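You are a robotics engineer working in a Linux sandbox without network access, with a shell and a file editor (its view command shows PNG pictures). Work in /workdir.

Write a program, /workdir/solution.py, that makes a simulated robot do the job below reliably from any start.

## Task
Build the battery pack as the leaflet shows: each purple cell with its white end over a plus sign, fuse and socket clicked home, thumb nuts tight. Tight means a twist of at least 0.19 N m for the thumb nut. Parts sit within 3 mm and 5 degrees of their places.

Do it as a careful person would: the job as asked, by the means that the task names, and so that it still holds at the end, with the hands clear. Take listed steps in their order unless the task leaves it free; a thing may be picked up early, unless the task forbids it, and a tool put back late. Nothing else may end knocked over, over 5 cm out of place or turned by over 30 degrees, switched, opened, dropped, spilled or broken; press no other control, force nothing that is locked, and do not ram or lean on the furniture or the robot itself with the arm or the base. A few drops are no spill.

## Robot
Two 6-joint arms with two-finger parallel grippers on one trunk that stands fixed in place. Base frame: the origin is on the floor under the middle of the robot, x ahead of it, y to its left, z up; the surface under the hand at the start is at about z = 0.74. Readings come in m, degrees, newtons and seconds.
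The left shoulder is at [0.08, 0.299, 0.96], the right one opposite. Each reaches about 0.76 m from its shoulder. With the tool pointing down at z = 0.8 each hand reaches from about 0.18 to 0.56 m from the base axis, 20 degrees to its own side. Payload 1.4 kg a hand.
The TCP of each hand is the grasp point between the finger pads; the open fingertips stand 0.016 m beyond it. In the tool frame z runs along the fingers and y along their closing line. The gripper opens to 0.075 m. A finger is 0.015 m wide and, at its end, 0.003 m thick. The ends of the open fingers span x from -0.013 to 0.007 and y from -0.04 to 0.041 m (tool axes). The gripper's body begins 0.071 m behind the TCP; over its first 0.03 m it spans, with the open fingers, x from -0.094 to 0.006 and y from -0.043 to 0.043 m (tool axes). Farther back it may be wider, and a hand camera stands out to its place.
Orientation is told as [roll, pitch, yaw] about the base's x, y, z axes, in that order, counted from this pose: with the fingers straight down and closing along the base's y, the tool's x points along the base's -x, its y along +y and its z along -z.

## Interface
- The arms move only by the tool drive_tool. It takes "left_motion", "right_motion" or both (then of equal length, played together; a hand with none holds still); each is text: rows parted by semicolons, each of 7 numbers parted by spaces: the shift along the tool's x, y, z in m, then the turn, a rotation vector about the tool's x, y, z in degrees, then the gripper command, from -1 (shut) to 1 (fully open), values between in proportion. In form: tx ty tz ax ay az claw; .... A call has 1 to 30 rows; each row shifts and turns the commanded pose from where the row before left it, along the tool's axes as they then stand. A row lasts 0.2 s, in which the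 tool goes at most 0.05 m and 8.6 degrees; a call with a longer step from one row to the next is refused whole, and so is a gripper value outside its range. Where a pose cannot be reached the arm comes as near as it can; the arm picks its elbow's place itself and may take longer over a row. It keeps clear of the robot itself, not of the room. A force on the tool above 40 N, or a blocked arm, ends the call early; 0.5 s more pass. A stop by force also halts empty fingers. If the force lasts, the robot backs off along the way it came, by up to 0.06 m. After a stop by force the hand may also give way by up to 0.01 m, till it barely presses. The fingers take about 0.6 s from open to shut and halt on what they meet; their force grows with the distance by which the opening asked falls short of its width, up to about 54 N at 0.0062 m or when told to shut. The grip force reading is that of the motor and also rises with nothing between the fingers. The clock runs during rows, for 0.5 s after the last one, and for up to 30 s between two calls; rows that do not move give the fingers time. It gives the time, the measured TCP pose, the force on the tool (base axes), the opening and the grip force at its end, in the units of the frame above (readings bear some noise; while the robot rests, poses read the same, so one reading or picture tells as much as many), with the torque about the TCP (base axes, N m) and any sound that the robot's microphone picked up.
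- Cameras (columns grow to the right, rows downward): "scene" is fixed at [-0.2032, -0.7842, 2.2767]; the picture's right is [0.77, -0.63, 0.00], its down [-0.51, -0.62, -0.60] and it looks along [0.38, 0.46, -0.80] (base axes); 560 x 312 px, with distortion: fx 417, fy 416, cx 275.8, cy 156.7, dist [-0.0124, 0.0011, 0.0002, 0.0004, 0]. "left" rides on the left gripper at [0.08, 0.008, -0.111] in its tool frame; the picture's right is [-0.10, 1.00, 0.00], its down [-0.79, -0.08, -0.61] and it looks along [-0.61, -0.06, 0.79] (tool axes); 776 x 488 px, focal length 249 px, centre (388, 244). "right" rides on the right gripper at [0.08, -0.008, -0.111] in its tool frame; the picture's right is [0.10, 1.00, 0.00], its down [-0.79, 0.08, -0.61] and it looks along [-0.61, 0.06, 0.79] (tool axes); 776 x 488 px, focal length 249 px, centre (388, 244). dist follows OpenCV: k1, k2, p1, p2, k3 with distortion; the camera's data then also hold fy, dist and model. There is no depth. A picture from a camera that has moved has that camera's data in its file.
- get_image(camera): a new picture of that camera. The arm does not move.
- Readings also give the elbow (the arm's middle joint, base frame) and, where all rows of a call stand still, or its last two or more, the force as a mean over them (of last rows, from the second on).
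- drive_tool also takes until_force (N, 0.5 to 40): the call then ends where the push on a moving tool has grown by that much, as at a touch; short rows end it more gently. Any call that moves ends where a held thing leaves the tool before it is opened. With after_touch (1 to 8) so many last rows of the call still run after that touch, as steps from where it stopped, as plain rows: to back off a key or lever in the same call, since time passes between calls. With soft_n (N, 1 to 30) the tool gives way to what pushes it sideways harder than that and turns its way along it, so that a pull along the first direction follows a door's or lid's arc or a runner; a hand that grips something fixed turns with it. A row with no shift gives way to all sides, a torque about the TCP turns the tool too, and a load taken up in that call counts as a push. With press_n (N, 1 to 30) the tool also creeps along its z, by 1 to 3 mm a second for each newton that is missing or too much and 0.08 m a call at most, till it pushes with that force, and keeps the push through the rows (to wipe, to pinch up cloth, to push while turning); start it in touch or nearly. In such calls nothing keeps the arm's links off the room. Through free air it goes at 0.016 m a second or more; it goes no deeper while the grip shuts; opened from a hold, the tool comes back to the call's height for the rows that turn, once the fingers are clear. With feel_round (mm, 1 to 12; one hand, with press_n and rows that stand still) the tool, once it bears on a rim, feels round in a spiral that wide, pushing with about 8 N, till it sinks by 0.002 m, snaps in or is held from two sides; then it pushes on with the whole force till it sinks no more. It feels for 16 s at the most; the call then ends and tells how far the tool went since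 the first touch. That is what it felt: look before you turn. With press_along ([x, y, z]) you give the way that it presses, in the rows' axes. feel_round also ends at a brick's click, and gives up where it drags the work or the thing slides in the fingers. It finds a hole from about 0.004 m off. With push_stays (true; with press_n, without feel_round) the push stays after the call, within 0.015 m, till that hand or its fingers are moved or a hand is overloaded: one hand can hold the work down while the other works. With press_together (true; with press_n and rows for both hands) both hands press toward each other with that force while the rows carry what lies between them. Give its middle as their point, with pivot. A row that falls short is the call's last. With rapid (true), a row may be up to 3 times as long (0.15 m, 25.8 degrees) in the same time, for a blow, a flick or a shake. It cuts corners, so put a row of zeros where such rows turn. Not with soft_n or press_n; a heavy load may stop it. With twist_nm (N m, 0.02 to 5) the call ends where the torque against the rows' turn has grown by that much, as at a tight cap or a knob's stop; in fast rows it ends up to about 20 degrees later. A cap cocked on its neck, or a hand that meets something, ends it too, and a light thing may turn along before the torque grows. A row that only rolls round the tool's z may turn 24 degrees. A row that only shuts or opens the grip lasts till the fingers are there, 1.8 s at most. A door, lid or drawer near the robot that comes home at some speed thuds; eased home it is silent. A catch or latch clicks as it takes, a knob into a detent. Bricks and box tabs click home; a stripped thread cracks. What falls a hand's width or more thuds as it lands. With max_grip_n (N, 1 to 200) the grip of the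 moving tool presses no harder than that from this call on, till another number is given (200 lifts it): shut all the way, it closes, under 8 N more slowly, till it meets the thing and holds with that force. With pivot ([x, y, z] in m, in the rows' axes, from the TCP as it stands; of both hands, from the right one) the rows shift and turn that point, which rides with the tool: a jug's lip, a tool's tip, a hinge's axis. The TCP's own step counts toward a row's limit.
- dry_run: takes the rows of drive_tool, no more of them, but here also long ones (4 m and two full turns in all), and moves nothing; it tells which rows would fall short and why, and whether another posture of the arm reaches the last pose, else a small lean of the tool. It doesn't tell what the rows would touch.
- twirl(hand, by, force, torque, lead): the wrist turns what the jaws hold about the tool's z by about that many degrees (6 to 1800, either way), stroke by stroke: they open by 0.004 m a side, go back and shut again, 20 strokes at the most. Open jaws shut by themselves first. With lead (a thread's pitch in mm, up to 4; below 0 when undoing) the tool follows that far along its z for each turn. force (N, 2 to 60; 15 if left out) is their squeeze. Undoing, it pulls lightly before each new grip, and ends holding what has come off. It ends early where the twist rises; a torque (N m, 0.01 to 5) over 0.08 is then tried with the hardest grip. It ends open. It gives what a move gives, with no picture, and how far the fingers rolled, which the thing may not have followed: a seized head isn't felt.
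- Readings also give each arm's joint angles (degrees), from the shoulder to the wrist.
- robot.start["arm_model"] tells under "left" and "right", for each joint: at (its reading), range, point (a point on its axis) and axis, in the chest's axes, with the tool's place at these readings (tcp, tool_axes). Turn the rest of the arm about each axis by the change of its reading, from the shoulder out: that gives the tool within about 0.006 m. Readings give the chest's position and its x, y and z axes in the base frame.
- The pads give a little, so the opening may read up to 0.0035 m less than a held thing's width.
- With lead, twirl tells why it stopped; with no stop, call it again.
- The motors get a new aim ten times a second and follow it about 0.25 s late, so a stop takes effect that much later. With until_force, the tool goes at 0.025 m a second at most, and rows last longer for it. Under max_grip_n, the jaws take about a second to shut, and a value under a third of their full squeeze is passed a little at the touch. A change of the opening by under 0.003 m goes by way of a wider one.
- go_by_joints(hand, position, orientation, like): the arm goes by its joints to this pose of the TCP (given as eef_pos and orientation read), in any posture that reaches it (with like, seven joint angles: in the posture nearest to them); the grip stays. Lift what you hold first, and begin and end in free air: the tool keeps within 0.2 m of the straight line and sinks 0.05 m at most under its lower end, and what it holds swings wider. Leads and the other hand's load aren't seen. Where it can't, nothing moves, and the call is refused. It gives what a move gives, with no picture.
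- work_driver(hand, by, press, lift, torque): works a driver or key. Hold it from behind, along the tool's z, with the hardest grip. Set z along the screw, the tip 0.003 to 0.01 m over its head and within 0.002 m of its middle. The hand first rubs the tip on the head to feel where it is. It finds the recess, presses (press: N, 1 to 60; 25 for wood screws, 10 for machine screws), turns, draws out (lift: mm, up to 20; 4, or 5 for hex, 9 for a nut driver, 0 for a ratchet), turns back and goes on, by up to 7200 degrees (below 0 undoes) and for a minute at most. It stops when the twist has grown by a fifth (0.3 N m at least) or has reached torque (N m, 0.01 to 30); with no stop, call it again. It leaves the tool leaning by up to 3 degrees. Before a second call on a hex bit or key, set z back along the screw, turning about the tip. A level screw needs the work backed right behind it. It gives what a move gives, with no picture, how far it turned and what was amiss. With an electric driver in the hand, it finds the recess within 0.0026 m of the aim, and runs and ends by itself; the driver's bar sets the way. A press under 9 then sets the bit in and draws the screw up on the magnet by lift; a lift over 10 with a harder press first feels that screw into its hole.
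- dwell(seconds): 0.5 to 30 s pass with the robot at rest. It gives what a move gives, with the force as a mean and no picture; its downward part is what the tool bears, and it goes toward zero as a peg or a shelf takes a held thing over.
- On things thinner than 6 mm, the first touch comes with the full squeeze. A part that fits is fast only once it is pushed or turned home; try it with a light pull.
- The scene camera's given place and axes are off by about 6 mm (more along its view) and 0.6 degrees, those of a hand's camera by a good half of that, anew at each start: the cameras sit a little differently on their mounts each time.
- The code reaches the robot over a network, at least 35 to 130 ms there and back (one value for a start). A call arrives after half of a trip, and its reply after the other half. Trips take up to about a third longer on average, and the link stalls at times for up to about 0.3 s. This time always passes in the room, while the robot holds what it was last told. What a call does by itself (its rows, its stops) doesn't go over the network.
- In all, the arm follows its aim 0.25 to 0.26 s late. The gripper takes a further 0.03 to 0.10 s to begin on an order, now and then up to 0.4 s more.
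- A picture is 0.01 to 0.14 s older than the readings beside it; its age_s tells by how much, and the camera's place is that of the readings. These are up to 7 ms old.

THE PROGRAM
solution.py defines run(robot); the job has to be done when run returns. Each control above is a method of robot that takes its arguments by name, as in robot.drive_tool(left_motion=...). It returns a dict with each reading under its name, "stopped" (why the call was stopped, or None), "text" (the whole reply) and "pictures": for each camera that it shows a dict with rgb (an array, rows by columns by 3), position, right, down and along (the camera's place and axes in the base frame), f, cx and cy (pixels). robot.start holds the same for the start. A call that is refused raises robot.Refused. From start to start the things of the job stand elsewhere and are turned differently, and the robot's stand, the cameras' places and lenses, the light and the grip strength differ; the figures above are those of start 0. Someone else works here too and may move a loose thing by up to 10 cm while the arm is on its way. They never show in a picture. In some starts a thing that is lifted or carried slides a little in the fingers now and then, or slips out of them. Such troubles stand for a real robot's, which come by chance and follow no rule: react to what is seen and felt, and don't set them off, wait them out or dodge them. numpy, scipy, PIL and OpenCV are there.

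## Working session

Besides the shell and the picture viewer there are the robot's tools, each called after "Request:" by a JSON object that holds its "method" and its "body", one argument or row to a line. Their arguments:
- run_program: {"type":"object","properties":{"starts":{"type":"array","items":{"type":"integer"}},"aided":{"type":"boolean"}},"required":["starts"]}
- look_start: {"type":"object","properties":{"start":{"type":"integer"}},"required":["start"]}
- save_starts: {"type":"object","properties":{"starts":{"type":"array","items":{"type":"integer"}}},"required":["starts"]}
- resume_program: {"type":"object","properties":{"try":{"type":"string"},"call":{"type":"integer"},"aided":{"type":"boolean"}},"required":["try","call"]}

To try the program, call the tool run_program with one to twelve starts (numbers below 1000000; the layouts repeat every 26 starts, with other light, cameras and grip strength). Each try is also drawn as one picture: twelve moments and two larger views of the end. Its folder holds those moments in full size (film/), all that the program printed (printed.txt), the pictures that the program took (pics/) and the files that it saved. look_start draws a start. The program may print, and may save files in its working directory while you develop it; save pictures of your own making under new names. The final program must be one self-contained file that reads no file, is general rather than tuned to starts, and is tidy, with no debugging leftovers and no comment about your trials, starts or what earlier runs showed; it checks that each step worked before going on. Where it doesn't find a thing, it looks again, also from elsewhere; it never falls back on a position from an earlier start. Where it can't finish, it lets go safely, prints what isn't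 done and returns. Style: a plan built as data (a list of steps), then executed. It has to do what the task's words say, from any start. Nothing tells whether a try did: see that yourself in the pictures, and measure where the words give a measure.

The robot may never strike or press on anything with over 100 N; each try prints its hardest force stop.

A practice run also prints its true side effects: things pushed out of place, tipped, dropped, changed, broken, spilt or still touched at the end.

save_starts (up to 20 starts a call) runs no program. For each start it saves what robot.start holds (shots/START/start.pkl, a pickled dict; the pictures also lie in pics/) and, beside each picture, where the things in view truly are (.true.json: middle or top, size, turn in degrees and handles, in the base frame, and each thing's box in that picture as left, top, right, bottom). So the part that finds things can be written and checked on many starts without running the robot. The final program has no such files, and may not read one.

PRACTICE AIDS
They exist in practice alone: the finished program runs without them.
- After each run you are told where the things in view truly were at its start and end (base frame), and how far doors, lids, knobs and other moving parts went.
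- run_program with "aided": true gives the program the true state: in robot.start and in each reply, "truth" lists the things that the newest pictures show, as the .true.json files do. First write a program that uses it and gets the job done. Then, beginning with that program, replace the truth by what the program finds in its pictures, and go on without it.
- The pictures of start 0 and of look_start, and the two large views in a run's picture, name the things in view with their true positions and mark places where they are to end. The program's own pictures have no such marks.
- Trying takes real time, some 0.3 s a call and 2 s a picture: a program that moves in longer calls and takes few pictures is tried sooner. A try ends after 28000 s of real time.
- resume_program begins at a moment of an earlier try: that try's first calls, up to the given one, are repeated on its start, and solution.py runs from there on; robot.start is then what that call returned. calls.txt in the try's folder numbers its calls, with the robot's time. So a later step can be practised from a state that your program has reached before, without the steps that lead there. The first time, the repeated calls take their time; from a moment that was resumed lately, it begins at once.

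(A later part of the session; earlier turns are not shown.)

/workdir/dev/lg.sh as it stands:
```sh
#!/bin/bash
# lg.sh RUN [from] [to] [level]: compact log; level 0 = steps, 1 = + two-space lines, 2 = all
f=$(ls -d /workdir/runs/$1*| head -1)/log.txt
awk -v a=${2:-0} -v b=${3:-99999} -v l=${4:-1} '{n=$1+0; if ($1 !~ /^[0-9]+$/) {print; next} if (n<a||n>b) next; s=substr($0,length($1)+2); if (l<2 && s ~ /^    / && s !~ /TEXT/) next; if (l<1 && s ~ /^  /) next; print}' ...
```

```bash
cd /workdir/dev; cat src/e_parts.py; cat main.py
```

```text
from c_vision import *  # dev

# ---------------------------------------------------------------- the housing
# Its frame: the origin under the middle of its jig, x toward the blue wall, y toward the cell bay.

JIG_LIFT = 2.0
FLOOR = 7.6
CELL_YS = 118.2 - 22.22 * np.arange(8)
PLUS_SIDES = (1, 1, -1, -1, 1, 1, -1, -1)
STUDS = grid((27.25, -27.25), (144.1, -144.1))


def housing_shape():
    solids = [box((-58.4, 58.4), (-176.2, 176.2), (0, 3), "base", 6),
              box((-40, 40), (-131, 130.9), (3, FLOOR), "floor", 0),
              box((-42.9, 42.9), (139.1, 157.2), (3, 41.4), "plastic", 3),
              box((-42.9, 42.9), (-157.2, -131), (3, 41.4), "plastic", 3),
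              box((-42.9, 42.9), (130.9, 139.1), (3, 26.5), "plastic"),
              box((-40, 40), (-54.7, -50), (FLOOR, 26.5), "plastic"),
              box((-40, 40), (-58.3, -54.7), (FLOOR, 34.8), "plastic"),
              box((0, 4.9), (-124.8, -64.6), (FLOOR, 19.5), "plastic"),
              box((-36.4, -8), (-80, -74.7), (FLOOR, 20.3), "ink", 2),
              box((-36.4, -8), (-74.5, -69.2), (FLOOR, 20.3), "ink", 2),
              box((-40, -19.6), (-91.4, -89.2), (FLOOR, 23.8), "plastic", 2),
              box((-40, -19.6), (-118.3, -116.1), (FLOOR, 23.8), "plastic", 2),
              box((-21.8, -19.6), (-118.3, -89.2), (FLOOR, 23.8), "plastic", 2)]
    for s, paint in ((1, "blue"), (-1, "red")):
        solids += [box((s * 40.9, s * 42.9), (-131, 130.9), (3, 29.7), "plastic", 5),
                   box((s * 39.8, s * 41), (-131, 130.9), (3, 28.2), "plastic", 0),
                   box((s * 40.9, s * 43), (-50, 130.9), (26.9, 29.8), paint, 5),
                   box((s * 39.7, s * 39.8), (-50, 130.9), (20.6, 28), paint, 5),
                   box((s * 10.8, s * 42.9), (130.9, 139.1), (26.5, 41.5), "plastic", 3),
                   box((s * 10.8, s * 40), (-54.7, -50), (26.5, 34.7), "plastic", 3),
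                   box((-50, 50), (s * 158, s * 169.5), (3, 15.1), "ink")]
        solids += [box((s * 43.5, s * 55), (t * 133.7, t * 158), (3, 15.1), "ink") for t in (1, -1)]
    solids += [rod(2, stud, 2.95, (41.4, 59), "steel", 2) for stud in STUDS]
    for y in (-68.3, -120.6):
        solids += [rod(2, (31, y), 4.8, (FLOOR, 19.5), "plastic", 2), rod(2, (31, y), 1.8, (19.5, 27), "plastic", 0)]
    solids += [box((-32.4, 32.4), (y - 1.2, y + 1.2), (FLOOR, 17.4), "plastic", 5)
               for y in np.r_[CELL_YS + 11.11, CELL_YS[-1] - 11.11]]
    for y, s in zip(CELL_YS, PLUS_SIDES):
        solids += [box((s * 4.2, s * 31), (y - 7.9, y + 7.9), (FLOOR, FLOOR + 0.1), "ink", 3),
                   box((s * 8.4, s * 18.9), (y - 1.2, y + 1.2), (FLOOR, FLOOR + 0.15), "white", 2.5),
                   box((s * 12.4, s * 14.8), (y - 5.3, y + 5.3), (FLOOR, FLOOR + 0.2), "white", 2.5)]
    return Shape(solids)


HOUSING = housing_shape()
MARKS = np.array([(s * x, y) for y, s in zip(CELL_YS, PLUS_SIDES) for x in (22, 27)])
HOUSING_PATTERN = (
    (1, (GREY, PALE), 41, grid((-36, -12, 12, 36), (-150, -137, 143, 152))),
    (1, (BLACK, DARK), 14, np.vstack([grid(np.arange(-45, 46, 15), (-164, 164)), grid(-50, (-150, -140, 140, 150))])),
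    (1.5, (BLACK, DARK), 8, MARKS),
    (1, (GREY, PALE), 8, MARKS * (-1, 1)),
    (0.7, (RED,), 30, grid(-42, np.arange(-46, 128, 8))),
    (-1, (BENCH,), 20, grid((-30, 0, 25), np.arange(-150, 151, 30))),
    (0.7, (BENCH,), 0, grid(-72, np.arange(-150, 151, 20))))


# ---------------------------------------------------------------- the parts
# Each has its origin in its middle, and its axes as they are when it sits in the housing.

UPRIGHT = np.eye(4)
HALF_TURNS = (UPRIGHT, turn(Z, 180))
# Where fingers can take a thing: their closing axis, the width held, and how far the tips pass one of the points.
Hold = collections.namedtuple("Hold", "axis width depth points cost", defaults=[0.0])


class Kind:
    """A kind of thing.

    rests: the ways it can lie on the bench that look different; like_rests: the others. twins: the turns that leave it
    the same. likenesses: the turns that leave it looking much the same. unseen: solids that pictures don't show well."""

    def __init__(self, name, solids, rests=(UPRIGHT,), like_rests=(), twins=(UPRIGHT,), likenesses=(UPRIGHT,),
                 holds=(), unseen=(), spin=None):
        self.name, self.shape, self.body = name, Shape(solids), Shape(solids + list(unseen))
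        self.all_rests = np.array([shift(z=-apply(rest, self.body.corners)[:, 2].min()) @ rest for rest in rests + like_rests])
        self.rests = self.all_rests[:len(rests)]
        self.twins, self.likenesses, self.holds, self.spin = np.array(twins), likenesses, [Hold(*h) for h in holds], spin
        self.tint = PAINTS[solids[0].paint][1][0]
        self.size = np.ptp(self.body.corners, axis=0)

    def skin(self):
        """Points on the surface, with a fourth column for the room that they need."""
        points = np.vstack([self.body.corners, self.body.points[::2]])
        points = points[np.unique(np.round(points / 3), axis=0, return_index=True)[1]]
        return np.c_[points, np.zeros(len(points))]

    def patches(self):
        """Patches of the surface, all of one size, on which the paint tells something: middles, normals and paints."""
        patches, step = [], np.sqrt(np.prod(self.size) * (1 / self.size).sum()) / 30
        middles = grid(*[np.arange(a + step / 3, b, step) for a, b in self.shape.bounds.T])
        for way in (X, Y, Z, -X, -Y, -Z):
            eye = -3000 * way
            rays = np.unique(middles * (way == 0), axis=0) - eye
            reach, solid, normal = self.shape.cast(eye, rays)
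            paints = paint_numbers(self.shape)[solid]
            patches.append(np.c_[eye + np.minimum(reach, 2)[:, None] * rays, normal, paints][(reach < 2) & (USUAL_TINTS[paints] != UNSEEN)])
        patches = np.random.default_rng(0).permutation(np.vstack(patches))[:130].astype(np.float32)
        return patches[:, :3], patches[:, 3:6], patches[:, 6].astype(int)

    def pattern(self, rest):
        """What the overhead maps show of it, and around it, when it lies that way."""
        corners = apply(rest, self.shape.corners)
        low, high = corners.min(0), corners.max(0)
        step = 2.0 if self.size.max() < 100 else 4.0
        spots = grid(*[np.arange(a - 12.3, b + 12, step) for a, b in zip(low[:2], high[:2])])
        eye = inv(rest) @ shift(z=2000)
        reach, solid, _ = self.shape.cast(eye[:3, 3], np.c_[spots, np.full(len(spots), -2000)] @ eye[:3, :3].T)
        on, paints = np.isfinite(reach), self.shape.paints[solid]

        def entry(weight, tints, chosen, height):
            points = np.random.default_rng(0).permutation(spots[chosen])[:30]
            return weight, tints, 6 * round(height / 6 + 0.3), points

        entries = []
        for paint in dict.fromkeys(self.shape.paints):
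            chosen = on & (paints == paint)
            if not entries and chosen.sum() < 4:
                entries.append(entry(1, (self.tint,), on, high[2] / 2))
            elif chosen.sum() >= 4 and PAINTS[paint][1][0] != UNSEEN:
                height = np.median(2000 * (1 - reach[chosen]))
                entries.append(entry(0.4 if entries else 1, PAINTS[paint][1][:1], chosen, height))
        apart = cKDTree(spots[on]).query(spots)[0]
        around = (apart > 4) & (apart < 11)
        ground = tuple({BENCH, PALE, BLACK} - {self.tint})
        return entries + [entry(-0.5, (self.tint,), around, entries[0][2] - 2), entry(0.4, ground, around, 0)]


def plate(paint, tabs, strips):
    solids = [box((-2.6, 2.6), (-89.6, 89.6), (-16, 16), paint)]
    solids += [box((-2.7, 2.7), (y - 4.2, y + 4.2), (0, 16.1), "steel", 3) for y in tabs]
    solids += [box((-2.75, 2.75), strip, (-13, 0.5), "steel") for strip in strips]
    return Kind(paint + " plate", solids, rests=(UPRIGHT, turn(Y, 90)), twins=HALF_TURNS,
                holds=[(X, 5.2, 5, grid(0, np.arange(-78, 79, 26), 11.5)),
                       (Z, 32, 1.5, grid((-0.5, 0.5), np.arange(-60, 61, 30), 0))])


BLUE_PLATE = plate("blue", (-44.4, 44.4), ((-86, -2.8), (2.8, 86)))
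RED_PLATE = plate("red", (-66.7, 0, 66.7), ((-86.2, -47.3), (-41.7, 41.7), (47.3, 86.2)))
PLATES = (BLUE_PLATE, RED_PLATE)
CELL = Kind(
    "cell",
    [rod(0, (0, 0), 9.12, (-32.6, 20), "purple"), rod(0, (0, 0), 9.12, (20, 32.6), "white"),
     rod(0, (0, 0), 6.6, (-32.6, -32.7), "slate")],
    rests=(UPRIGHT, turn(Y, -90), turn(Y, 90)), twins=turn(X, np.arange(-32, 33, 8)), likenesses=HALF_TURNS, spin=X,
    holds=[(Y, 18.4, 3.8, grid((0, -9, 9, -18, 18, -26, 26), 0, 0)), (X, 65.3, 4, grid(0, 0, 0), 1.5)])
BAR = Kind(
    "bar", [box((-10, 10), (-96.3, 96.3), (-6.9, 6.9), "slate")],
    rests=(UPRIGHT, turn(Y, 90)), twins=(*HALF_TURNS, turn(X, 180), turn(Y, 180)),
    holds=[(X, 20, 5, grid(0, np.arange(-72, 73, 24), (-1.5, 1.5))),
           (Z, 14, 4, grid((-3, 3), np.arange(-48, 49, 24), 0))])
FUSE = Kind(
    "fuse",
    [box((-12.9, 12.9), (-4.2, 4.2), (-3.7, 14.8), "orange", 2),
     *(box((s * 3, s * 10.3), (-0.65, 0.65), (-14.8, -3.7), "steel", 2) for s in (1, -1))],
    rests=(turn(X, 90), turn(X, 180), turn(Y, 90)), twins=HALF_TURNS,
    likenesses=[shift(z=5.6) @ flip @ shift(z=-5.6) for flip in turn(Y, np.array([0, 90, 180, 270]))],
    holds=[(X, 26.2, 3.5, grid(0, (0, -1.5, 1.5), (5, 8))), (Y, 8.4, 4, grid(0, 0, (7, 10))),
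           (Z, 30, 2, grid((-6.5, 6.5), 0, 0), 3.0)])
SOCKET = Kind(
    "socket",
    [box((-7.9, 7.9), (-11, 11), (-15.9, 15.9), "yellow", 2),
     hull([(*corner, z) for z in (15, 16) for corner in ((-6, 0), (4, 6), (4, -6))], "ink", ((3, 4), (4, 5), (5, 3)), 1),
     *(rod(0, (y, -6.8), 2.5, (-8, -8.1), "ink") for y in (-3.8, 3.8))],
    rests=(UPRIGHT, turn(Y, 90), turn(X, 90)), like_rests=(turn(Y, -90), turn(X, -90), turn(X, 180)),
    likenesses=(*HALF_TURNS, turn(X, 180), turn(Y, 180)),
    holds=[(Y, 22.2, 4, grid(0, 0, (0, 7, 11))), (X, 16, 4, grid(0, 0, (0, 7, 11))), (Z, 31.8, 4, grid(0, 0, 0))])
BOARD = Kind(
    "board",
    [box((-19, 19), (-32, 32), (-10, -8.4), "green", 3), box((-10.5, 9.5), (-12, 12), (-8.4, 9.8), "steel", 2),
     *(rod(2, (13, y), 2.7, (-8.4, -8.3), "hole", 1.5) for y in (-26, 26)),
     *(box(x, y, (-8.4, -7), "ink", 2) for x, y in (
         ((-14, -4), (18, 28)), ((0, 4), (19, 25)), ((-14.7, -9), (-24, -18)), ((-5.7, 0), (-24, -18))))],
    like_rests=tuple(turn(Y, np.array([180, 115, -115]))), likenesses=HALF_TURNS,
    holds=[(Y, 24, 4.5, grid(-0.5, 0, (1, 4))), (X, 20, 4.5, grid(-0.5, 0, (1, 4))),
           (Y, 64, 4, grid((0, -9, 9), 0, -9.2), 6.0), (X, 38, 4, grid(0, (0, -18, 18), -9.2), 6.0)])
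LID = Kind(
    "lid",
    [box((-7.1, 7.1), (-49.3, 49.3), (-2.2, 18.3), "ink", 3),
     *(box((-7, 7), (s * 49.3, s * 49.4), (-2.2, 16.8), "slate", 2) for s in (1, -1)),
     *(rod(2, stud, 7.1, (-6.5, -3), "white", 1.5) for stud in STUDS),
     *(rod(2, stud, 3.6, (-3, -2.9), "hole", 1.5) for stud in STUDS)],
    unseen=[box((-43.5, 43.5), (-157, 157), (-6.5, -3.2), "hole", 12),
            *(box((s * 40.5, s * 43.5), (-129, 129), (-18.5, -6.5), "hole", 12) for s in (1, -1))],
    twins=HALF_TURNS, holds=[(X, 16.5, 5, grid(0, (0, -18, 18, -36, 36), 8))])
NUT = Kind(
    "nut",
    [rod(2, (0, 0), 12.4, (-2.2, 7.5), "brass", 2), rod(2, (0, 0), 6.5, (-7.5, -2.2), "brass", 2),
     rod(2, (0, 0), 3.1, (7.5, 7.6), "bore", 2), rod(2, (0, 0), 3.1, (-7.6, -7.5), "bore", 2)],
    rests=(UPRIGHT, turn(Y, 180), turn(Y, 90), turn(Y, 42)), twins=turn(Z, np.arange(0, 360, 10)), spin=Z,
    likenesses=(UPRIGHT, shift(z=2.65) @ turn(Y, 180) @ shift(z=-2.65)),
    holds=[(Y, 25.5, 5, grid(0, 0, (3, 5))), (Y, 24, 5, grid((-4.5, 4.5), 0, (3, 6)))])
MAT = Kind(
    "mat",
    [box((-71, 71), (-99, 99), (0, 6), "ink", 6), box((23, 54), (-16.5, -5.5), (6, 19.5), "slate", 3),
     *(box((15, 60), (y - 3, y + 3), (6, 12.5), "slate", 3) for y in (42, 78))], likenesses=HALF_TURNS)
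TRAY = Kind(
    "tray",
    [box((-81, 81), (-87.5, 87.5), (0, 4), "ink", 6),
     *(box((-78, 78), (y - 2.2, y + 2.2), (4, 7), "slate", 8) for y in (-72, -54, -30, -12, 12, 30, 54, 72))],
    likenesses=(UPRIGHT, turn(Z, 90)))
RACK = Kind("rack", [box((-22.5, 22.5), (-70, 70), (-21, -16), "base", 8),
                     *(box((s * 3.2, s * 6.5), (-65, 65), (-16, -7.5), "base", 8) for s in (1, -1))])
CASE = Kind("housing", HOUSING.solids)
"""dev runner: the job with checkpoints, truth in the log, and resuming"""
from s2 import *
from l_job import *
def truth(R,kind,near):
    key={'lid':'lid','bar':'bar','blue plate':'plate','red plate':'plate'}.get(kind.name,kind.name)
    T=[(np.array(t['centre'])*1e3-[0,0,740],t.get('yaw'),t.get('tilt')) for t in (R.truth or []) if key in t['name']]
    return min(T,key=lambda t:np.linalg.norm(t[0]-near),default=None)
def start(robot):
    n=0;path=None
    if robot.start['clock']>1:
        R=json.load(open('/workdir/dev/resume.json'));path=min(list(R)[::-1],key=lambda f:round(abs(R[f]-robot.start["clock"]),1));n=int(path.split('ck_')[1].split('_')[0])
    robot=Recorder(robot,n);install(robot)
    mf=open('meas.pkl','wb')
    def meas(w,seat,fit,view):
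        L=w.load;H=inv(w.housing.pose);E=inv(L.arm.error);now=E@L.pose;t=truth(robot,seat.kind,now[:3,3])
        pickle.dump(dict(n=robot.n,name=seat.name,side=L.arm.side,now=H@now,fit=H@E@fit.pose,taken=H@E@L.arm.tool@inv(L.taken),tool=H@E@L.arm.tool,truth=t,score=fit.score,H=w.housing.pose,err=L.arm.error),mf);mf.flush()
    a_geom.HOOKS['meas']=meas
    if not path: w=Assembler(robot);w.plus=w.survey();w.views=None;log('plus',w.plus);return w
    w=load_state(path,robot);w.__class__=Assembler
    for k,v in dict(farthest=w.scene.corner[0]+300,placed={},shaken=False,current=None,searches=0,heard=0,plus=PLUS_SIDES).items(): w.__dict__.setdefault(k,v)
    for t in w.scene.things: t.__dict__.setdefault('failures',0);t.__dict__.setdefault('tried',[]);t.__dict__.setdefault('sure',t.score>.75 and t.kind not in(FUSE,SOCKET,BOARD))
    for a in w.arms:
        a.robot=robot;a.read(robot.start)
        if 'goal' not in a.__dict__: a.goal,a.drag,a.lag=a.aim,np.zeros(6),np.zeros(6)
    return w
def dropper(w,steps,seed):
    """practice only: lets the load fall once in each of these steps, somewhere on its first long carry"""
    rnd=np.random.default_rng(seed);plain=Arm.send;todo=set(steps)
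    def send(arm,aims,**o):
        if not(w.load and w.step in todo and len(aims)>9 and not o): return plain(arm,aims,**o)
        todo.discard(w.step);k=int(rnd.uniform(.25,1)*(len(aims)-2));keep=arm.opening
        claw=lambda v:np.clip(2*v/FULL_GAP-1,-1,1)
        if not plain(arm,aims[:k]): return False
        arm.opening=min(w.load.width+14,75);plain(arm,aims[k:k+2]);arm.opening=0;plain(arm,[arm.aim]*3)
        arm.goal,arm.aim,arm.drag,arm.astray,arm.stopped=arm.joints,arm.aim,np.zeros(6),True,'PRACTICE DROP'
        log('DROPPED',w.load.thing.kind.name,'at',w.load.pose[:3,3].round(),'housing',w.housing.place.round());return False
    Arm.send=send
def run(robot,skip=(),last=99,tries=4,near=True,drops=(),seed=0,pre=None,bias=0,loose=False):
    import l_job;l_job.TRIES=tries;stuck=0
    w=start(robot);R=w.arms[0].robot;w.step=getattr(w,'step',0)
    if drops: dropper(w,drops,seed+int(robot.start['clock']*10+1e4*robot.start['left_eef_pos'][0]))
    try:
        plan=leaflet_seats(w.housing.pose,w.plus)
        w.step=getattr(w,'step',0)
        if bias:
            rnd=np.random.default_rng(int(1e4*robot.start['left_eef_pos'][0]))
            for s in plan:
                if s.push:
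                    a=rnd.uniform(0,7);b=bias*np.array([np.cos(a),np.sin(a),0]) if s.kind is not FUSE else np.array([0,rnd.choice([-2,2]),0])
                    s.pose=shift(*b)@s.pose;s.place=s.pose[:3,3];log('BIAS',s.name,b)
        if loose:
            for s in plan: s.thread=0
        if pre=='lid':
            lid=[t for t in w.placed if t.kind is LID][0];w.bed_lid(plan[14],lid);log('truth',truth(R,LID,lid.place))
        if w.step==0 and near and not getattr(w,'neared',0):
            checkpoint(w,'near')
            for t in list(w.shut_in(plan)): log('BRING NEAR',t.kind.name);w.bring_near(t)
            w.neared=1
        while w.step<min(len(plan),last):
            seat=plan[w.step]
            if w.step not in skip:
                checkpoint(w,seat.name)
                try:
                    if seat.kind in (BAR,LID): w.look_over(INSIDES)
                    w.fill(seat)
                except Stuck as e:
                    log('STUCK',e);print('STUCK',e);stuck+=1
                    if stuck>2 or w.step<2: break
                log('truth',truth(R,seat.kind,seat.place),'seat',seat.place)
            w.step+=1
        w.park();print('done')
    except Exception: log(traceback.format_exc());print(traceback.format_exc()[-300:])
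    checkpoint(w,'end');import resource;log('mem',resource.getrusage(0).ru_maxrss//1000)
```

```bash
cd /workdir/dev; W=170 ./lg.sh 039_start25 600 760 2 | head -130
```

```text
600 gap 24.80 of 26.20
601 ways [2.700000047683716] 0
604 housing 0.60 186 1 err [-1.5 1 -0.8 -0.1 -0.1 0.1]
604 held [0.57, 0.57, 0.56, 0.84, 0.87, 0.83, 0.87] 3 38 [2 -0.2 -1.7 0.1 -0.8 -0.2] [1 0 -0.1 0 -0.9 -0.1] gap 24.80
604 line-up 2.71 0.58 release [0 0 2 0 0 0] 34.20
606 settle 1.94 1.23
608 settle 0.48 0.32
609 housing 0.59 206 1 err [-1.4 1.5 -0.6 -0.2 -0.1 0 ]
609 held [0.85, 0.85, 0.59] 0 41 [-1.2 -0.2 1.4 0.2 0.2 -0.3] [-0.4 -0.2 0 0.1 0.1 -0.2] gap 24.80
609 line-up 0.30 0.55 release [0 0 4 0 0 0] 34.20
611 settle 0.34 1.19
612 down 8.00 [0 -1 1.3 0.1 0.1 -0.2] [1 -0.7 0 ]
613 down 4.00 [0 -1.2 1.5 -0.1 0.2 -0.1] [0 0.4 1.9]
614 down 0.00 [0 -0.8 3.4 0.1 0.1 0 ] [-0.4 -1.6 4.4]
615 TEXT stop r3r: it sank and bears again, or is held from two sides| ['the right tool went since the first touch: [0.0003, -0.0021, -0.0075]', 'heard: snap', 'stopped i
615 felt 1 [3 -5.4 5.3]
616 housing 0.52 122 1 err [-1.8 2.4 -0.4 -0.6 0.2 0.3]
616 held [0.0, 0.0, 0.0, 0.0, 0.0, 0.0, 0.0] 0 0 [0 0 0 0 0 0] [0 0 0 0 0 0] gap 24.80
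619 housing 0.65 263 1 err [-1.9 1.6 0.5 -0.2 0 0 ]
619 seat 0.21 0.78 miss 0.68 0.23 [0 0 0 2.5 -0.1 -0.1]
622 housing 0.69 343 1 err [-1.3 0.9 0.9 -0.1 -0.1 0.1]
624 housing 0.71 523 1 err [0 1.1 -0.4 0 0.1 -0.1]
626 housing 0.68 373 1 err [0.8 0.4 0 -0.1 -0.3 0 ]
626 seat 0.57 0.62 miss 0.57 1.13 [0.1 -0.4 -1.1 -0.2 -0.1 0.6]
626 truth (([496., -257., 27]), 90.0, 0) seat [499.9 -260.1 27 ]
626 ===== socket t 1329 cpu 175
636 match socket 0.39 -> [0.26, 0.74] [5.4 -4.8 -4.5 98 -44.8 -54.6]
642 match socket 0.74 -> [0.67, 0.07, 0.09, 0.6, 0.67, 0.67, 0.45, 0.67, 0.16, 0.4] [0.4 0.5 0.4 0 0 0.7]
642 plan first 0.31 last 0.24 direct inf
642 relay 75.15 then left inf usable 269
642 move socket [513 -629 8] right w 22.20 open 36.20 skew 0 cost 0.31 joints [-33 69 34 60 16 41] [380 -450 8]
645 hover 0.66 0.65 81 [-1.4 -0.7 1 0 0 -0.4]
647 settle 1.21 0.82
648 down [-0.1 -0.1 0.6 -0.1 -0.3 -0.4] [-0.6 0.4 1.1]
649 gap 21.00 of 22.20
653 held [0.74, 0.74, 0.7] 1 54 [-1.7 0 0.7 -0.1 0.9 0.1] [-1.2 0 0 0 0.7 0 ] gap 21.00
656 plan first 0.00 last 0.24 direct inf
656 relay 13.26 then right 0.36 usable 437
656 move socket [380 -450 8] right w 22.20 open 36.20 skew 12 cost 4.00 joints [-42 67 54 88 -24 41] [415 -300 16]
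659 hover 0.78 0.94 66 [-2.9 -1.4 0.4 0 0 -0.1]
661 settle 0.28 0.60
662 down [1.1 -0.6 0.7 -0.2 -0.3 0.2] [-2.4 2.3 0.7]
663 gap 20.80 of 22.20
667 held [0.82, 0.79, 0.83] 0 59 [2.4 0 2.4 0 0 0 ] [2.7 0 1.8 0 0 0 ] gap 20.80
670 plan first 0.00 last 0.24 direct 0.45
670 move socket [415 -300 16] right w 22.20 open 36.20 skew 0 cost 0.21 joints [-7 33 100 49 -1 104] direct
673 hover 0.61 0.63 136 [0.3 1.1 -0.5 0 0 -0.5]
675 settle 1.05 0.10
676 down [-0.3 -0.7 -0.4 -0.1 0.2 0.1] [-1.3 1.5 1 ]
677 gap 21.10 of 22.20
678 ways [0.0] 0
681 housing 0.73 470 1 err [-0.3 1.4 -0.3 0.1 -0.2 0.1]
681 held [0.35, 0.35, 0.37, 0.26, 0.41, 0.32, 0.37] 0 123 [-1.2 -0.1 1.4 0.1 -1.1 -0.1] [0 0 0 0 0 0] gap 21.10
681 line-up 1.69 0.97 release [0 0 0 0 0 -0] 30.20
683 settle 1.42 0.97
685 settle 0.62 0.64
686 housing 0.76 479 1 err [-0.4 0.7 -0.6 0.1 -0.2 0 ]
686 held [0.38, 0.37, 0.36, 0.23, 0.39, 0.32, 0.35] 0 131 [1.3 -0.4 -1.7 1 0.1 -0.1] [0.3 -0.2 0 0.6 0.1 -0.2] gap 21.10
686 line-up 1.30 1.03 release [0 0 0 0 0 -0] 30.20
688 settle 0.92 0.93
690 settle 1.39 1.79
691 down 23.14 [-0.2 -0.1 1.5 0.2 -0.3 0.3] [-0.2 0.6 0.5]
692 down 19.29 [0.6 -0.1 2 0.2 -0.4 0.2] [-0.3 0.8 0.3]
693 down 15.43 [-0.6 -0.3 -0.5 0.2 -0.3 0.2] [0.9 0 1 ]
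694 down 11.57 [-0.8 -0.9 1.6 0.2 -0.2 0.2] [-1.8 0.1 1.9]
695 down 7.71 [-1.2 -0.5 2.5 0.1 -0.3 0.2] [-3.2 -0.4 3.9]
696 TEXT stop r3r: it sank and bears again, or is held from two sides| ['the right tool went since the first touch: [-0.0001, 0.0001, -0.0059]', 'stopped in row 3 (right 
696 felt 0 [1.5 0.4 7 ]
697 housing 0.71 384 1 err [-0.5 1.1 -0.6 0 -0.3 0 ]
697 held [0.39, 0.4, 0.39, 0.4, 0.29, 0.29, 0.36] 1 72 [1.1 0 -2.1 0 -0.4 0.1] [-0.1 0.3 -0.2 -0.5 -0.2 0.1] gap 21.10
697 inserted -0.24 0.00 [-1.2 -0.7 -0.4 0.5 -0.1 0.2]
697 inserted -0.24 0.00 [-1.2 -0.7 -0.4 0.5 -0.1 0.2]
700 housing 0.74 493 1 err [-0.3 0.5 1 0.1 -0.2 0 ]
700 seat 0.53 0.48 miss 17.76 5.56 [-0.2 -2.3 -4.2 -4.9 6.6 59.3]
704 housing 0.59 586 1 err [-0.5 1.5 0.8 0.2 -0.3 0.1]
706 housing 0.77 436 1 err [0.6 0.1 0 -0.3 -0.2 -0.2]
708 housing 0.76 373 1 err [-2 0.3 -0.2 -0.3 0.1 0 ]
708 seat 0.67 0.79 miss 27.27 0.93 [-0.3 0 0.9 0 0 -178.3]
708 match socket 0.67 -> [0.67, 0.68, 0.26, 0.34, 0.27, 0.2, 0.54, 0.12, 0.12, 0.42] [1 0.6 0.5 0.1 0.9 -178.3]
708 seat 0.68 miss 27.25 0.11 [-0.1 -0.1 0.1 0 0 -178.1]
708 TROUBLE the socket does not sit in its place
708 plan first 0.39 last 0.24 direct 1.84
708 move socket [491 -290 26] right w 16.00 open 30.00 skew 0.00 cost 0.47 joints [7 47 69 66 -1 -82] direct
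711 hover 0.62 0.63 124 [-1.1 1.3 -0.2 0 0 -1 ]
713 settle 1.02 2.19
714 down [-1.7 0.9 -0.5 0.1 0.4 -0.1] [-2.3 -0.3 0.9]
715 gap 15.10 of 16.00
716 ways [0.0] 0
717 stop r15r: the held thing left the tool
717 TROUBLE the right arm was stopped on its way: stop r15r: the held thing left the tool
730 match socket 0.00 -> [0.27, 0.25, 0.14, 0.56, 0.55, 0.55, 0.25, 0.55] [20.6 -3.5 24.8 -9.5 0.6 175.9]
732 housing 0.16 282 5 err [0 0 0 0 0 -0]
734 housing 0.34 504 5 err [-3.3 -3.1 3.1 -0.3 -2.2 0.4]
736 housing 0.35 507 5 err [0.7 5.1 -0.1 -0.1 0 0.5]
736 match socket 0.56 -> [0.6, 0.13, 0.52, 0.14, 0.13, 0.13, 0.22, 0.13, 0.19, 0.1] [-1.2 1.6 0 5.1 3.1 1.1]
736 plan first 0.35 last 0.24 direct 2.51
736 move socket [481 -292 41] right w 16.00 open 30.00 skew 0.00 cost 1.60 joints [5 41 77 61 -5 -81] direct
739 hover 0.72 0.74 118 [0.4 0.3 -0.2 -0.1 0.1 -0.2]
741 settle 0.95 1.33
742 down [0.2 0.5 -0.4 -0.1 0 -0.1] [0.4 -1 1.2]
743 gap 14.80 of 16.00
744 ways [0.0] 0
745 stop r15r: the held thing left the tool
745 TROUBLE the right arm was stopped on its way: stop r15r: the held thing left the tool
750 housing 0.37 554 5 err [2.6 0.1 -4.1 0.5 0 0.3]
752 housing 0.24 394 5 err [0 0 0 0 0 0]
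754 housing 0.57 638 3 err [-12.8 1.1 12.3 -2.2 0 -2.8]
756 housing 0.63 537 5 err [-8.9 2.8 9.7 -2.1 -0.1 -2.5]
758 housing 0.25 488 5 err [0 0 0 0 0 0]
758 match socket 0.00 -> [0.29, 0.21, 0.31, 0.31, 0.31, 0.28, 0.26, 0.1, 0.27, 0.27] [6 -10 29 -81.5 -94.9 -61.6]
760 housing 0.16 249 5 err [0 0 0 0 0 0]
```

```bash
cd /workdir/dev; cat tr.py t9.py sh.py; python tr.py 039_start25 0 600 960 socket | head -70
```

```text
"""python tr.py RUN n0 from to name: truth of the moving thing of that name, call by call"""
import rec,sys,numpy as np
L=rec.log(sys.argv[1]);n0=int(sys.argv[2]);last=[];out=[]
for k,(name,kw,r) in enumerate(L):
    T=[(*[round(c*1000) for c in t['centre']],int(t['yaw']),t['tilt']) for t in r.get('truth',[]) if sys.argv[5] in t['name']]
    new=[t for t in T if t not in last]
    if int(sys.argv[3])<=n0+k<=int(sys.argv[4]) and new and len(new)<3: out.append('%d:'%(n0+k)+' '.join('%d,%d,%d y%d t%d'%(t[0],t[1],t[2]-740,t[3],t[4]) for t in new))
    last=T or last
print(' | '.join(out))
"""python t9.py RUN from to name ref(x,y,z): truth at each call relative to ref, with log lines of pecks"""
from gv import *
run,a,b,key=sys.argv[1],int(sys.argv[2]),int(sys.argv[3]),sys.argv[4];ref=np.array(eval(sys.argv[5]))
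L=LOG(run);lines={}
for l in open(folder(run)+'/log.txt'):
    p=l.split()
    if p and p[0].isdigit() and len(p)>1 and p[1] in('peck','felt','down','line-up','inserted'): lines[int(p[0])]=' '.join(p[1:])[:70]
for n in range(a,b):
    if n in lines:
        t=[t for t in L[n][2].get('truth') or [] if key in t['name']]
        t=min(t,key=lambda t:np.linalg.norm(np.array(t['centre'])*1e3-[0,0,740]-ref),default=None)
        print(n,(np.array(t['centre'])*1e3-[0,0,740]-ref).round(1) if t else None,t and t.get('yaw'),t and t.get('tilt'),lines[n])
"""python sh.py RUN cols size n|a-b ...: sheet of the debug tiles of these calls"""
import sys,glob,cv2,numpy as np
from rec import folder
cols,size=int(sys.argv[2]),int(sys.argv[3]);F=[]
for a in sys.argv[4:]:
    run=sys.argv[1]
    if ':' in a: run,a=a.split(':');run=sys.argv[1].split('_')[0]+'_start'+run
    lo,hi=(a.split('-')*2)[:2] if '-' in a else (a,a)
    F+=[f for f in sorted(glob.glob(folder(run)+'/dbg/*.jpg')) if int(lo)<=int(f.split('/')[-1][:4])<=int(hi)]
ims=[cv2.resize(cv2.imread(f),(size,size),interpolation=cv2.INTER_AREA) for f in F]
while len(ims)%cols: ims.append(ims[0]*0)
cv2.imwrite('/workdir/v/a.png',np.vstack([np.hstack(ims[i:i+cols]) for i in range(0,len(ims),cols)]))
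649:513,-623,8 y-166 t90 | 650:511,-623,34 y-166 t90 | 651:378,-448,52 y171 t90 | 652:376,-446,37 y171 t90 | 654:376,-445,8 y172 t89 | 655:376,-446,8 y172 t90 | 663:377,-443,8 y-176 t90 | 664:376,-442,36 y-176 t90 | 665:411,-297,59 y-19 t0 | 666:412,-296,42 y-19 t1 | 668:411,-294,16 y-19 t0 | 677:412,-295,16 y-20 t0 | 678:411,-293,45 y-20 t0 | 679:487,-286,70 y89 t1 | 680:488,-286,54 y89 t0 | 682:485,-285,67 y90 t1 | 683:487,-284,52 y90 t0 | 684:486,-284,67 y90 t1 | 685:487,-284,53 y90 t0 | 687:488,-285,67 y90 t1 | 688:488,-285,52 y90 t1 | 689:485,-284,66 y90 t1 | 690:486,-284,50 y90 t1 | 691:487,-284,50 y90 t1 | 692:488,-284,47 y90 t1 | 693:487,-284,40 y90 t1 | 694:487,-285,39 y90 t1 | 695:487,-286,36 y90 t1 | 696:486,-286,26 y90 t1 | 698:486,-286,26 y90 t0 | 715:487,-286,26 y90 t0 | 716:485,-285,50 y90 t0 | 717:477,-290,40 y88 t4 | 735:478,-289,40 y88 t4 | 743:478,-289,40 y88 t3 | 744:476,-287,64 y88 t3 | 745:473,-292,46 y87 t8 | 746:473,-292,47 y87 t8 | 747:473,-291,47 y87 t8 | 829:469,-292,75 y87 t7 | 830:487,-284,71 y-89 t1 | 831:489,-284,54 y-89 t1 | 833:485,-284,68 y-90 t1 | 834:487,-284,53 y-90 t1 | 835:486,-284,67 y-90 t1 | 836:487,-284,53 y-90 t1 | 838:487,-284,66 y-90 t1 | 839:488,-284,53 y-90 t1 | 840:486,-284,67 y-90 t1 | 841:488,-284,53 y-90 t1 | 843:489,-284,53 y-90 t2 | 845:482,-286,67 y-90 t2 | 846:482,-285,68 y-90 t2 | 847:484,-284,68 y-90 t1 | 848:484,-284,53 y-90 t1 | 850:488,-284,67 y-90 t1 | 851:488,-284,53 y-90 t1 | 853:487,-284,66 y-90 t1 | 854:487,-284,53 y-90 t1 | 857:488,-284,53 y-89 t1 | 858:488,-283,53 y-90 t1 | 859:486,-283,53 y-90 t1 | 860:489,-284,53 y-89 t1 | 861:487,-283,53 y-90 t1 | 862:486,-285,53 y-89 t1 | 863:489,-284,53 y-90 t1 | 864:487,-283,53 y-90 t1 | 865:489,-284,53 y-90 t1 | 866:489,-282,53 y-90 t1 | 867:487,-283,53 y-90 t1 |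 868:492,-284,53 y-90 t1 | 869:487,-282,53 y-90 t1 | 870:489,-286,53 y-89 t1 | 871:491,-281,53 y-90 t1 | 872:486,-281,53 y-90 t1 | 873:491,-285,53 y-89 t1 | 874:489,-282,53 y-90 t1 | 875:488,-285,53 y-89 t1 | 876:492,-285,53 y-90 t1 | 877:497,-297,38 y-90 t2 | 879:494,-296,54 y-90 t2 | 881:486,-285,68 y-90 t1 | 882:487,-284,53 y-90 t1 | 884:487,-284,66 y-90 t1 | 885:488,-284,53 y-90 t1 | 887:485,-282,66 y-90 t1 | 888:488,-282,53 y-90 t1 | 889:486,-282,53 y-90 t1 | 890:485,-282,53 y-90 t1 | 891:486,-282,53 y-90 t1 | 892:486,-281,52 y-90 t1 | 893:485,-281,53 y-90 t1 | 894:487,-282,53 y-89 t1 | 895:486,-281,52 y-90 t1 | 896:484,-282,53 y-90 t1 | 897:488,-283,53 y-90 t0 | 898:484,-282,53 y-90 t1 | 899:487,-283,53 y-90 t1 | 900:487,-280,52 y-90 t0 | 901:484,-282,53 y-89 t1 | 902:488,-283,53 y-90 t0 | 903:484,-280,52 y-90 t0 | 904:484,-285,53 y-90 t0 | 905:489,-281,52 y-90 t1 | 906:484,-281,52 y-90 t1 | 907:487,-282,53 y-89 t0 | 908:486,-280,52 y-90 t1 | 909:485,-284,52 y-90 t1 | 910:488,-283,52 y-90 t0 | 911:486,-284,53 y-90 t4 | 913:468,-283,67 y-90 t0 | 915:486,-282,67 y-90 t0 | 916:487,-282,53 y-90 t0 | 918:487,-283,67 y-90 t1 | 919:486,-284,53 y-90 t0 | 920:487,-284,67 y-90 t1 | 921:488,-284,53 y-90 t0 | 923:487,-286,67 y-90 t0 | 924:489,-286,53 y-90 t0 | 925:487,-286,66 y-90 t0 | 926:488,-286,53 y-90 t0 | 927:487,-286,53 y-90 t0 | 928:489,-286,53 y-90 t1 | 929:487,-286,53 y-90 t1 | 930:488,-285,53 y-90 t1 | 931:486,-285,53 y-89 t1 | 932:488,-285,53 y-90 t1 | 933:487,-285,53 y-90 t1 | 935:489,-286,53 y-90 t1 | 936:487,-285,53 y-90 t1 | 937:488,-287,53 y-89 t1 | 938:487,-285,53 y-90 t0 | 939:485,-287,53 y-90 t1 | 940:490,-287,53 y-90 t1 | 941:486,-285,53 y-90 t1 | 942:486,-288,53 y-90 t1 | 943:490,-284,53 y-90 t0 | 944:484,-285,53 y-90 t1 | 945:489,-288,53 y-90 t1 | 946:487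,-284,53 y-90 t1 | 947:485,-288,53 y-89 t1 | 948:490,-286,53 y-90 t0 | 949:491,-289,53 y-91 t4 | 951:476,-297,68 y-91 t1 | 952:478,-297,97 y-91 t1 | 953:478,-297,98 y-91 t1 | 954:431,-279,61 y-100 t1 | 955:431,-279,47 y-100 t0 | 957:429,-278,16 y-100 t1 | 958:429,-278,16 y-100 t0
```

```bash
cd /workdir/dev; sed -n 1,215p src/c_vision.py
```

```text
from a_geom import *  # dev

# ---------------------------------------------------------------- fitting shapes to pictures

UNSEEN, OTHER, BENCH, PALE, GREY, DARK, BLACK, RED, ORANGE, YELLOW, GREEN, BLUE, PURPLE = range(13)
# What things are made of: a typical colour, and the tints that it shows in pictures, the usual one first.
PAINTS = {
    "background": ((110, 150, 185), (UNSEEN, *range(1, 13))),
    "hand": ((50, 52, 58), (UNSEEN, DARK, BLACK, GREY)),
    "plastic": ((185, 188, 192), (GREY, PALE, DARK)),
    "base": ((150, 152, 155), (GREY, PALE, DARK)),
    "floor": ((120, 122, 126), (GREY, PALE, DARK)),
    "steel": ((215, 215, 220), (GREY, PALE, DARK, BENCH, OTHER)),
    "white": ((225, 226, 228), (GREY, PALE)),
    "hole": ((100, 125, 150), (UNSEEN, *range(1, 13))),
    "ink": ((22, 22, 24), (BLACK, DARK)),
    "slate": ((62, 65, 72), (DARK, BLACK, GREY)),
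    "red": ((200, 50, 45), (RED,)),
    "blue": ((40, 75, 170), (BLUE,)),
    "purple": ((135, 70, 190), (PURPLE,)),
    "orange": ((220, 100, 30), (ORANGE, RED)),
    "yellow": ((205, 175, 25), (YELLOW,)),
    "brass": ((150, 115, 25), (YELLOW, ORANGE, BLACK, OTHER)),
    "bore": ((50, 30, 5), (UNSEEN, *range(1, 13))),
    "green": ((50, 115, 65), (GREEN,))}
PAINT_COLOURS = np.array([colour for colour, _ in PAINTS.values()], float)
PAINT_TINTS = np.array([np.isin(np.arange(13), tints) for _, tints in PAINTS.values()])
LIKELY_TINTS = np.array([np.isin(np.arange(13), tints[:2]) for _, tints in PAINTS.values()])
LIKELY_TINTS[0, [BENCH, PALE]] = True
USUAL_TINTS = np.array([tints[0] for _, tints in PAINTS.values()])


@functools.lru_cache(maxsize=64)
def paint_numbers(shape):
    return np.array([list(PAINTS).index(name) for name in shape.paints])


class View:
    """A picture, with the camera's pose and the shapes of the hand that hide part of it."""

    def __init__(self, picture, camera):
        self.rgb = cv2.GaussianBlur(np.ascontiguousarray(picture["rgb"]), (0, 0), 0.6)
        self.focal = picture["f"]
        self.centre = np.array([picture["cx"], picture["cy"]]) - 0.5
        self.camera = camera
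        self.riders, self.sighting, self.balance, self.contrast = [], None, np.ones(3, np.float32), 1.0

    def pixels(self, local):
        return local[..., :2] / np.maximum(local[..., 2:], 1e-6) * self.focal + self.centre

    def project(self, points):
        return self.pixels(apply(inv(self.camera), points))

    def rays(self, pixels):
        flat = (np.asarray(pixels) - self.centre) / self.focal
        return np.concatenate([flat, np.ones_like(flat[..., :1])], -1)

    def on_level(self, pixels, height):
        """Where the pixels' rays meet the level plane at that height."""
        rays = self.rays(pixels) @ self.camera[:3, :3].T
        return self.camera[:3, 3] + rays * (height - self.camera[2, 3]) / np.minimum(rays[..., 2:], -1e-6)

    def inside(self, pixels, margin=3):
        return ((pixels > margin) & (pixels < np.array(self.rgb.shape[1::-1]) - 1 - margin)).all(-1)

    def sample(self, pixels):
        if not pixels.size:
            return np.zeros((*pixels.shape[:-1], 3))
        pixels = pixels.astype(np.float32)
        return cv2.remap(self.rgb, pixels[..., 0], pixels[..., 1], cv2.INTER_LINEAR,
                         borderMode=cv2.BORDER_REPLICATE).astype(np.float32)

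    def tints(self):
        """The kind of colour at each pixel."""
        hue, saturation, value = cv2.split(cv2.cvtColor(self.rgb * self.balance / 185, cv2.COLOR_RGB2HSV))
        bluish = (hue > 192) & (hue < 232)
        vivid = (saturation > 0.42) & (value > 0.22)
        rules = {RED: vivid & ((hue < 11) | (hue > 335)),
                 ORANGE: vivid & (hue < 31),
                 YELLOW: vivid & (hue < 64),
                 GREEN: (saturation > 0.25) & (value > 0.2) & (hue > 108) & (hue < 175),
                 PURPLE: (saturation > 0.25) & (value > 0.22) & (hue > 245) & (hue < 310),
                 BLUE: vivid & (hue > 200) & (hue < 245) & (saturation > 0.63),
                 BLACK: value < 0.2,
                 BENCH: bluish & (saturation > 0.27) & (value > 0.5),
                 DARK: (value < 0.55) & (saturation < 0.36),
                 PALE: bluish & (saturation > 0.15),
                 GREY: saturation < 0.2}
        tints = np.select(list(rules.values()), list(rules), OTHER).astype(np.uint8)
        rows, columns = tints.shape
        coarse = np.mgrid[2:rows:4, 2:columns:4][::-1].transpose(1, 2, 0)
        hand = (self.trace([], self.rays(coarse.reshape(-1, 2)))[1] >= 0).reshape(coarse.shape[:2])
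        hand = cv2.dilate(hand.astype(np.uint8), np.ones((3, 3), np.uint8))
        tints[cv2.resize(hand, (columns, rows), interpolation=cv2.INTER_NEAREST) > 0] = UNSEEN
        return tints

    def tints_at(self, points):
        local = apply(inv(self.camera), points)
        pixels = self.pixels(local)
        seen = (local[..., 2] > 20) & self.inside(pixels, 0)
        column, row = np.moveaxis(np.rint(pixels * seen[..., None]).astype(int), -1, 0)
        return np.where(seen, self.tints[row, column], UNSEEN)

    def marking(self, shape, at, others):
        """How much of a body's picture shows the marks that it should, less those that should show but don't."""
        corners = self.project(apply(at, shape.corners))
        pixels = grid(*np.linspace(corners.min(0), corners.max(0), 36).T)
        pixels = pixels[self.inside(pixels)]
        _, which, paint, _ = self.trace([(shape, at), *others], self.rays(pixels))
        own = paint_numbers(shape)[0]
        plain, marks = (which == 0) & (paint == own), (which == 0) & (paint != own)
        if not (plain.any() and marks.any()):
            return 0.0
        strength = self.sample(pixels[None])[0] * self.balance @ (PAINT_COLOURS[own] - PAINT_COLOURS[own].mean())
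        return (0.6 - np.clip(strength[marks] / max(np.median(strength[plain]), 1), 0, 1.2)).sum() / (which == 0).sum()

    def trace(self, bodies, rays):
        """Depth, body number, paint and expected colour for rays in the camera's frame."""
        depth, which = np.full(len(rays), np.inf), np.full(len(rays), -1)
        paint, light = np.zeros(len(rays), int), np.ones(len(rays))
        bodies = list(bodies) + [(shape, self.camera @ at) for shape, at in self.riders]
        for number, (shape, at) in enumerate(bodies):
            eye = inv(at) @ self.camera
            turned = rays @ eye[:3, :3].T
            near = np.flatnonzero(shape.may_meet(eye[:3, 3], turned))
            if len(near):
                reach, solid, normal = shape.cast(eye[:3, 3], turned[near])
                first = reach < depth[near]
                hit = near[first]
                depth[hit], which[hit] = reach[first], number
                paint[hit] = paint_numbers(shape)[solid[first]]
                light[hit] = 0.7 + 0.3 * normal[first] @ at[2, :3]
        return depth, which, paint, PAINT_COLOURS[paint] * light[:, None]


def colour_balance(views):
    """Gains that give the bench its usual colour in the pictures of one camera."""
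    colours = []
    for view in views:
        pixels = view.project(view.camera[:3, 3] * [1, 1, 0] + grid(range(-60, 121, 10), range(-150, 151, 10), 0))
        colours.append(view.sample(pixels[None, view.inside(pixels)])[0])
    colours = np.vstack(colours).astype(np.float32)
    hue, saturation, value = cv2.cvtColor(colours[None], cv2.COLOR_RGB2HSV)[0].T
    bench = (hue > 185) & (hue < 235) & (saturation > 0.22) & (saturation < 0.62) & (value > 80)
    bench &= saturation >= np.percentile(saturation[bench], 30)
    return (PAINT_COLOURS[0] / np.median(colours[bench], 0)).astype(np.float32)


class Edges:
    """The edges of one body that a view should show, and what lies on either side of each.

    Of a body in the hand's shade, any face may be the darker one."""

    SIDES = np.array([1, -1])[:, None, None]

    def __init__(self, view, shape, at, others=(), most=700, margin=3.0, shaded=False):
        self.view, self.shaded = view, shaded
        seen = inv(view.camera) @ at
        points, tangents = shape.outline(inv(seen)[:3, 3])
        local = apply(seen, points)
        keep = np.flatnonzero((local[:, 2] > 25) & view.inside(view.pixels(local)))
        runs = np.abs(tangents[keep]).argmax(1)
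        rare_first = np.random.default_rng(0).random(len(keep)) * np.bincount(runs, minlength=3)[runs]
        keep = keep[np.argsort(rare_first)[:4 * most]]
        bodies = [(shape, at)] + list(others)
        depth = view.trace(bodies, local[keep] / local[keep, 2:])[0]
        keep = keep[depth > local[keep, 2] - 0.08]
        pixels = view.pixels(local[keep])
        run = view.pixels(local[keep] + 0.1 * tangents[keep] @ seen[:3, :3].T) - pixels
        normals = unit(run[:, ::-1] * [1, -1])
        probes = (pixels + self.SIDES * normals).reshape(-1, 2)
        depth, which, paint, colour = (a.reshape(2, len(keep), *a.shape[1:])
                                       for a in view.trace(bodies, view.rays(probes)))
        colour = np.where(paint[..., None] == 0, view.sample(pixels + margin * self.SIDES * normals),
                          colour / view.balance)
        step = colour[0] - colour[1]
        covered = ((which > 0) & (depth < local[keep, 2] - 1.5)).any(0)
        plain = (np.linalg.norm(step, axis=1) > 40) | (which < 0).any(0)
        good = np.flatnonzero(plain & ~covered & (which == 0).any(0))[:most]
        self.index, self.paint = keep[good], paint[:, good]
        self.points, self.normals, self.step = points[self.index], normals[good], step[good]
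        self.found, self.weight = pixels[good], np.zeros(len(good))

    def tints_agree(self, at, moves):
        """For each move in the picture, side and edge: whether the tint there is what it should be."""
        allowed = PAINT_TINTS[self.paint]
        allowed[..., [OTHER, DARK, BLACK]] |= self.shaded
        for side in (0, 1):
            bare = np.flatnonzero(self.paint[side] == 0)
            allowed[side, bare, USUAL_TINTS[self.paint[1 - side, bare]]] = False
        probes = self.view.project(apply(at, self.points)) + np.where(
            self.paint == 0, 2.6, 1.6 + 0.7 * self.shaded)[..., None] * self.SIDES * self.normals
        column, row = np.moveaxis(np.rint(probes).astype(int) + np.array(moves, int)[:, None, None], -1, 0)
        rows, columns = self.view.tints.shape
        tints = self.view.tints[row.clip(0, rows - 1), column.clip(0, columns - 1)]
        return allowed[[[0], [1]], np.arange(len(self.points)), tints]

    def slid(self, at, mm):
        """The pose, moved across the view by `mm` at most, at which the tints agree best."""
        if len(self.points) < 8:
            return at
        middle = apply(at, self.points.mean(0))
        scale = apply(inv(self.view.camera), middle)[2] / self.view.focal
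        stride = max(1, int(mm / scale / 6))
        moves = grid(*[np.arange(-7, 8) * stride] * 2)
        moves = moves[np.hypot(*moves.T) * scale < mm]
        score = self.tints_agree(at, moves).mean((1, 2)) - 0.003 * np.hypot(*moves.T) * scale
        return shift(*self.view.camera[:3, :2] @ moves[score.argmax()] * scale) @ at

    def search(self, at, reach):
        """Finds each edge within `reach` pixels of where the pose puts it."""
        pixels = self.view.project(apply(at, self.points))
        offsets = np.arange(-reach - 1, reach + 1.1, 0.5)
        profile = self.view.sample(pixels[:, None] + offsets[:, None] * self.normals[:, None])
```

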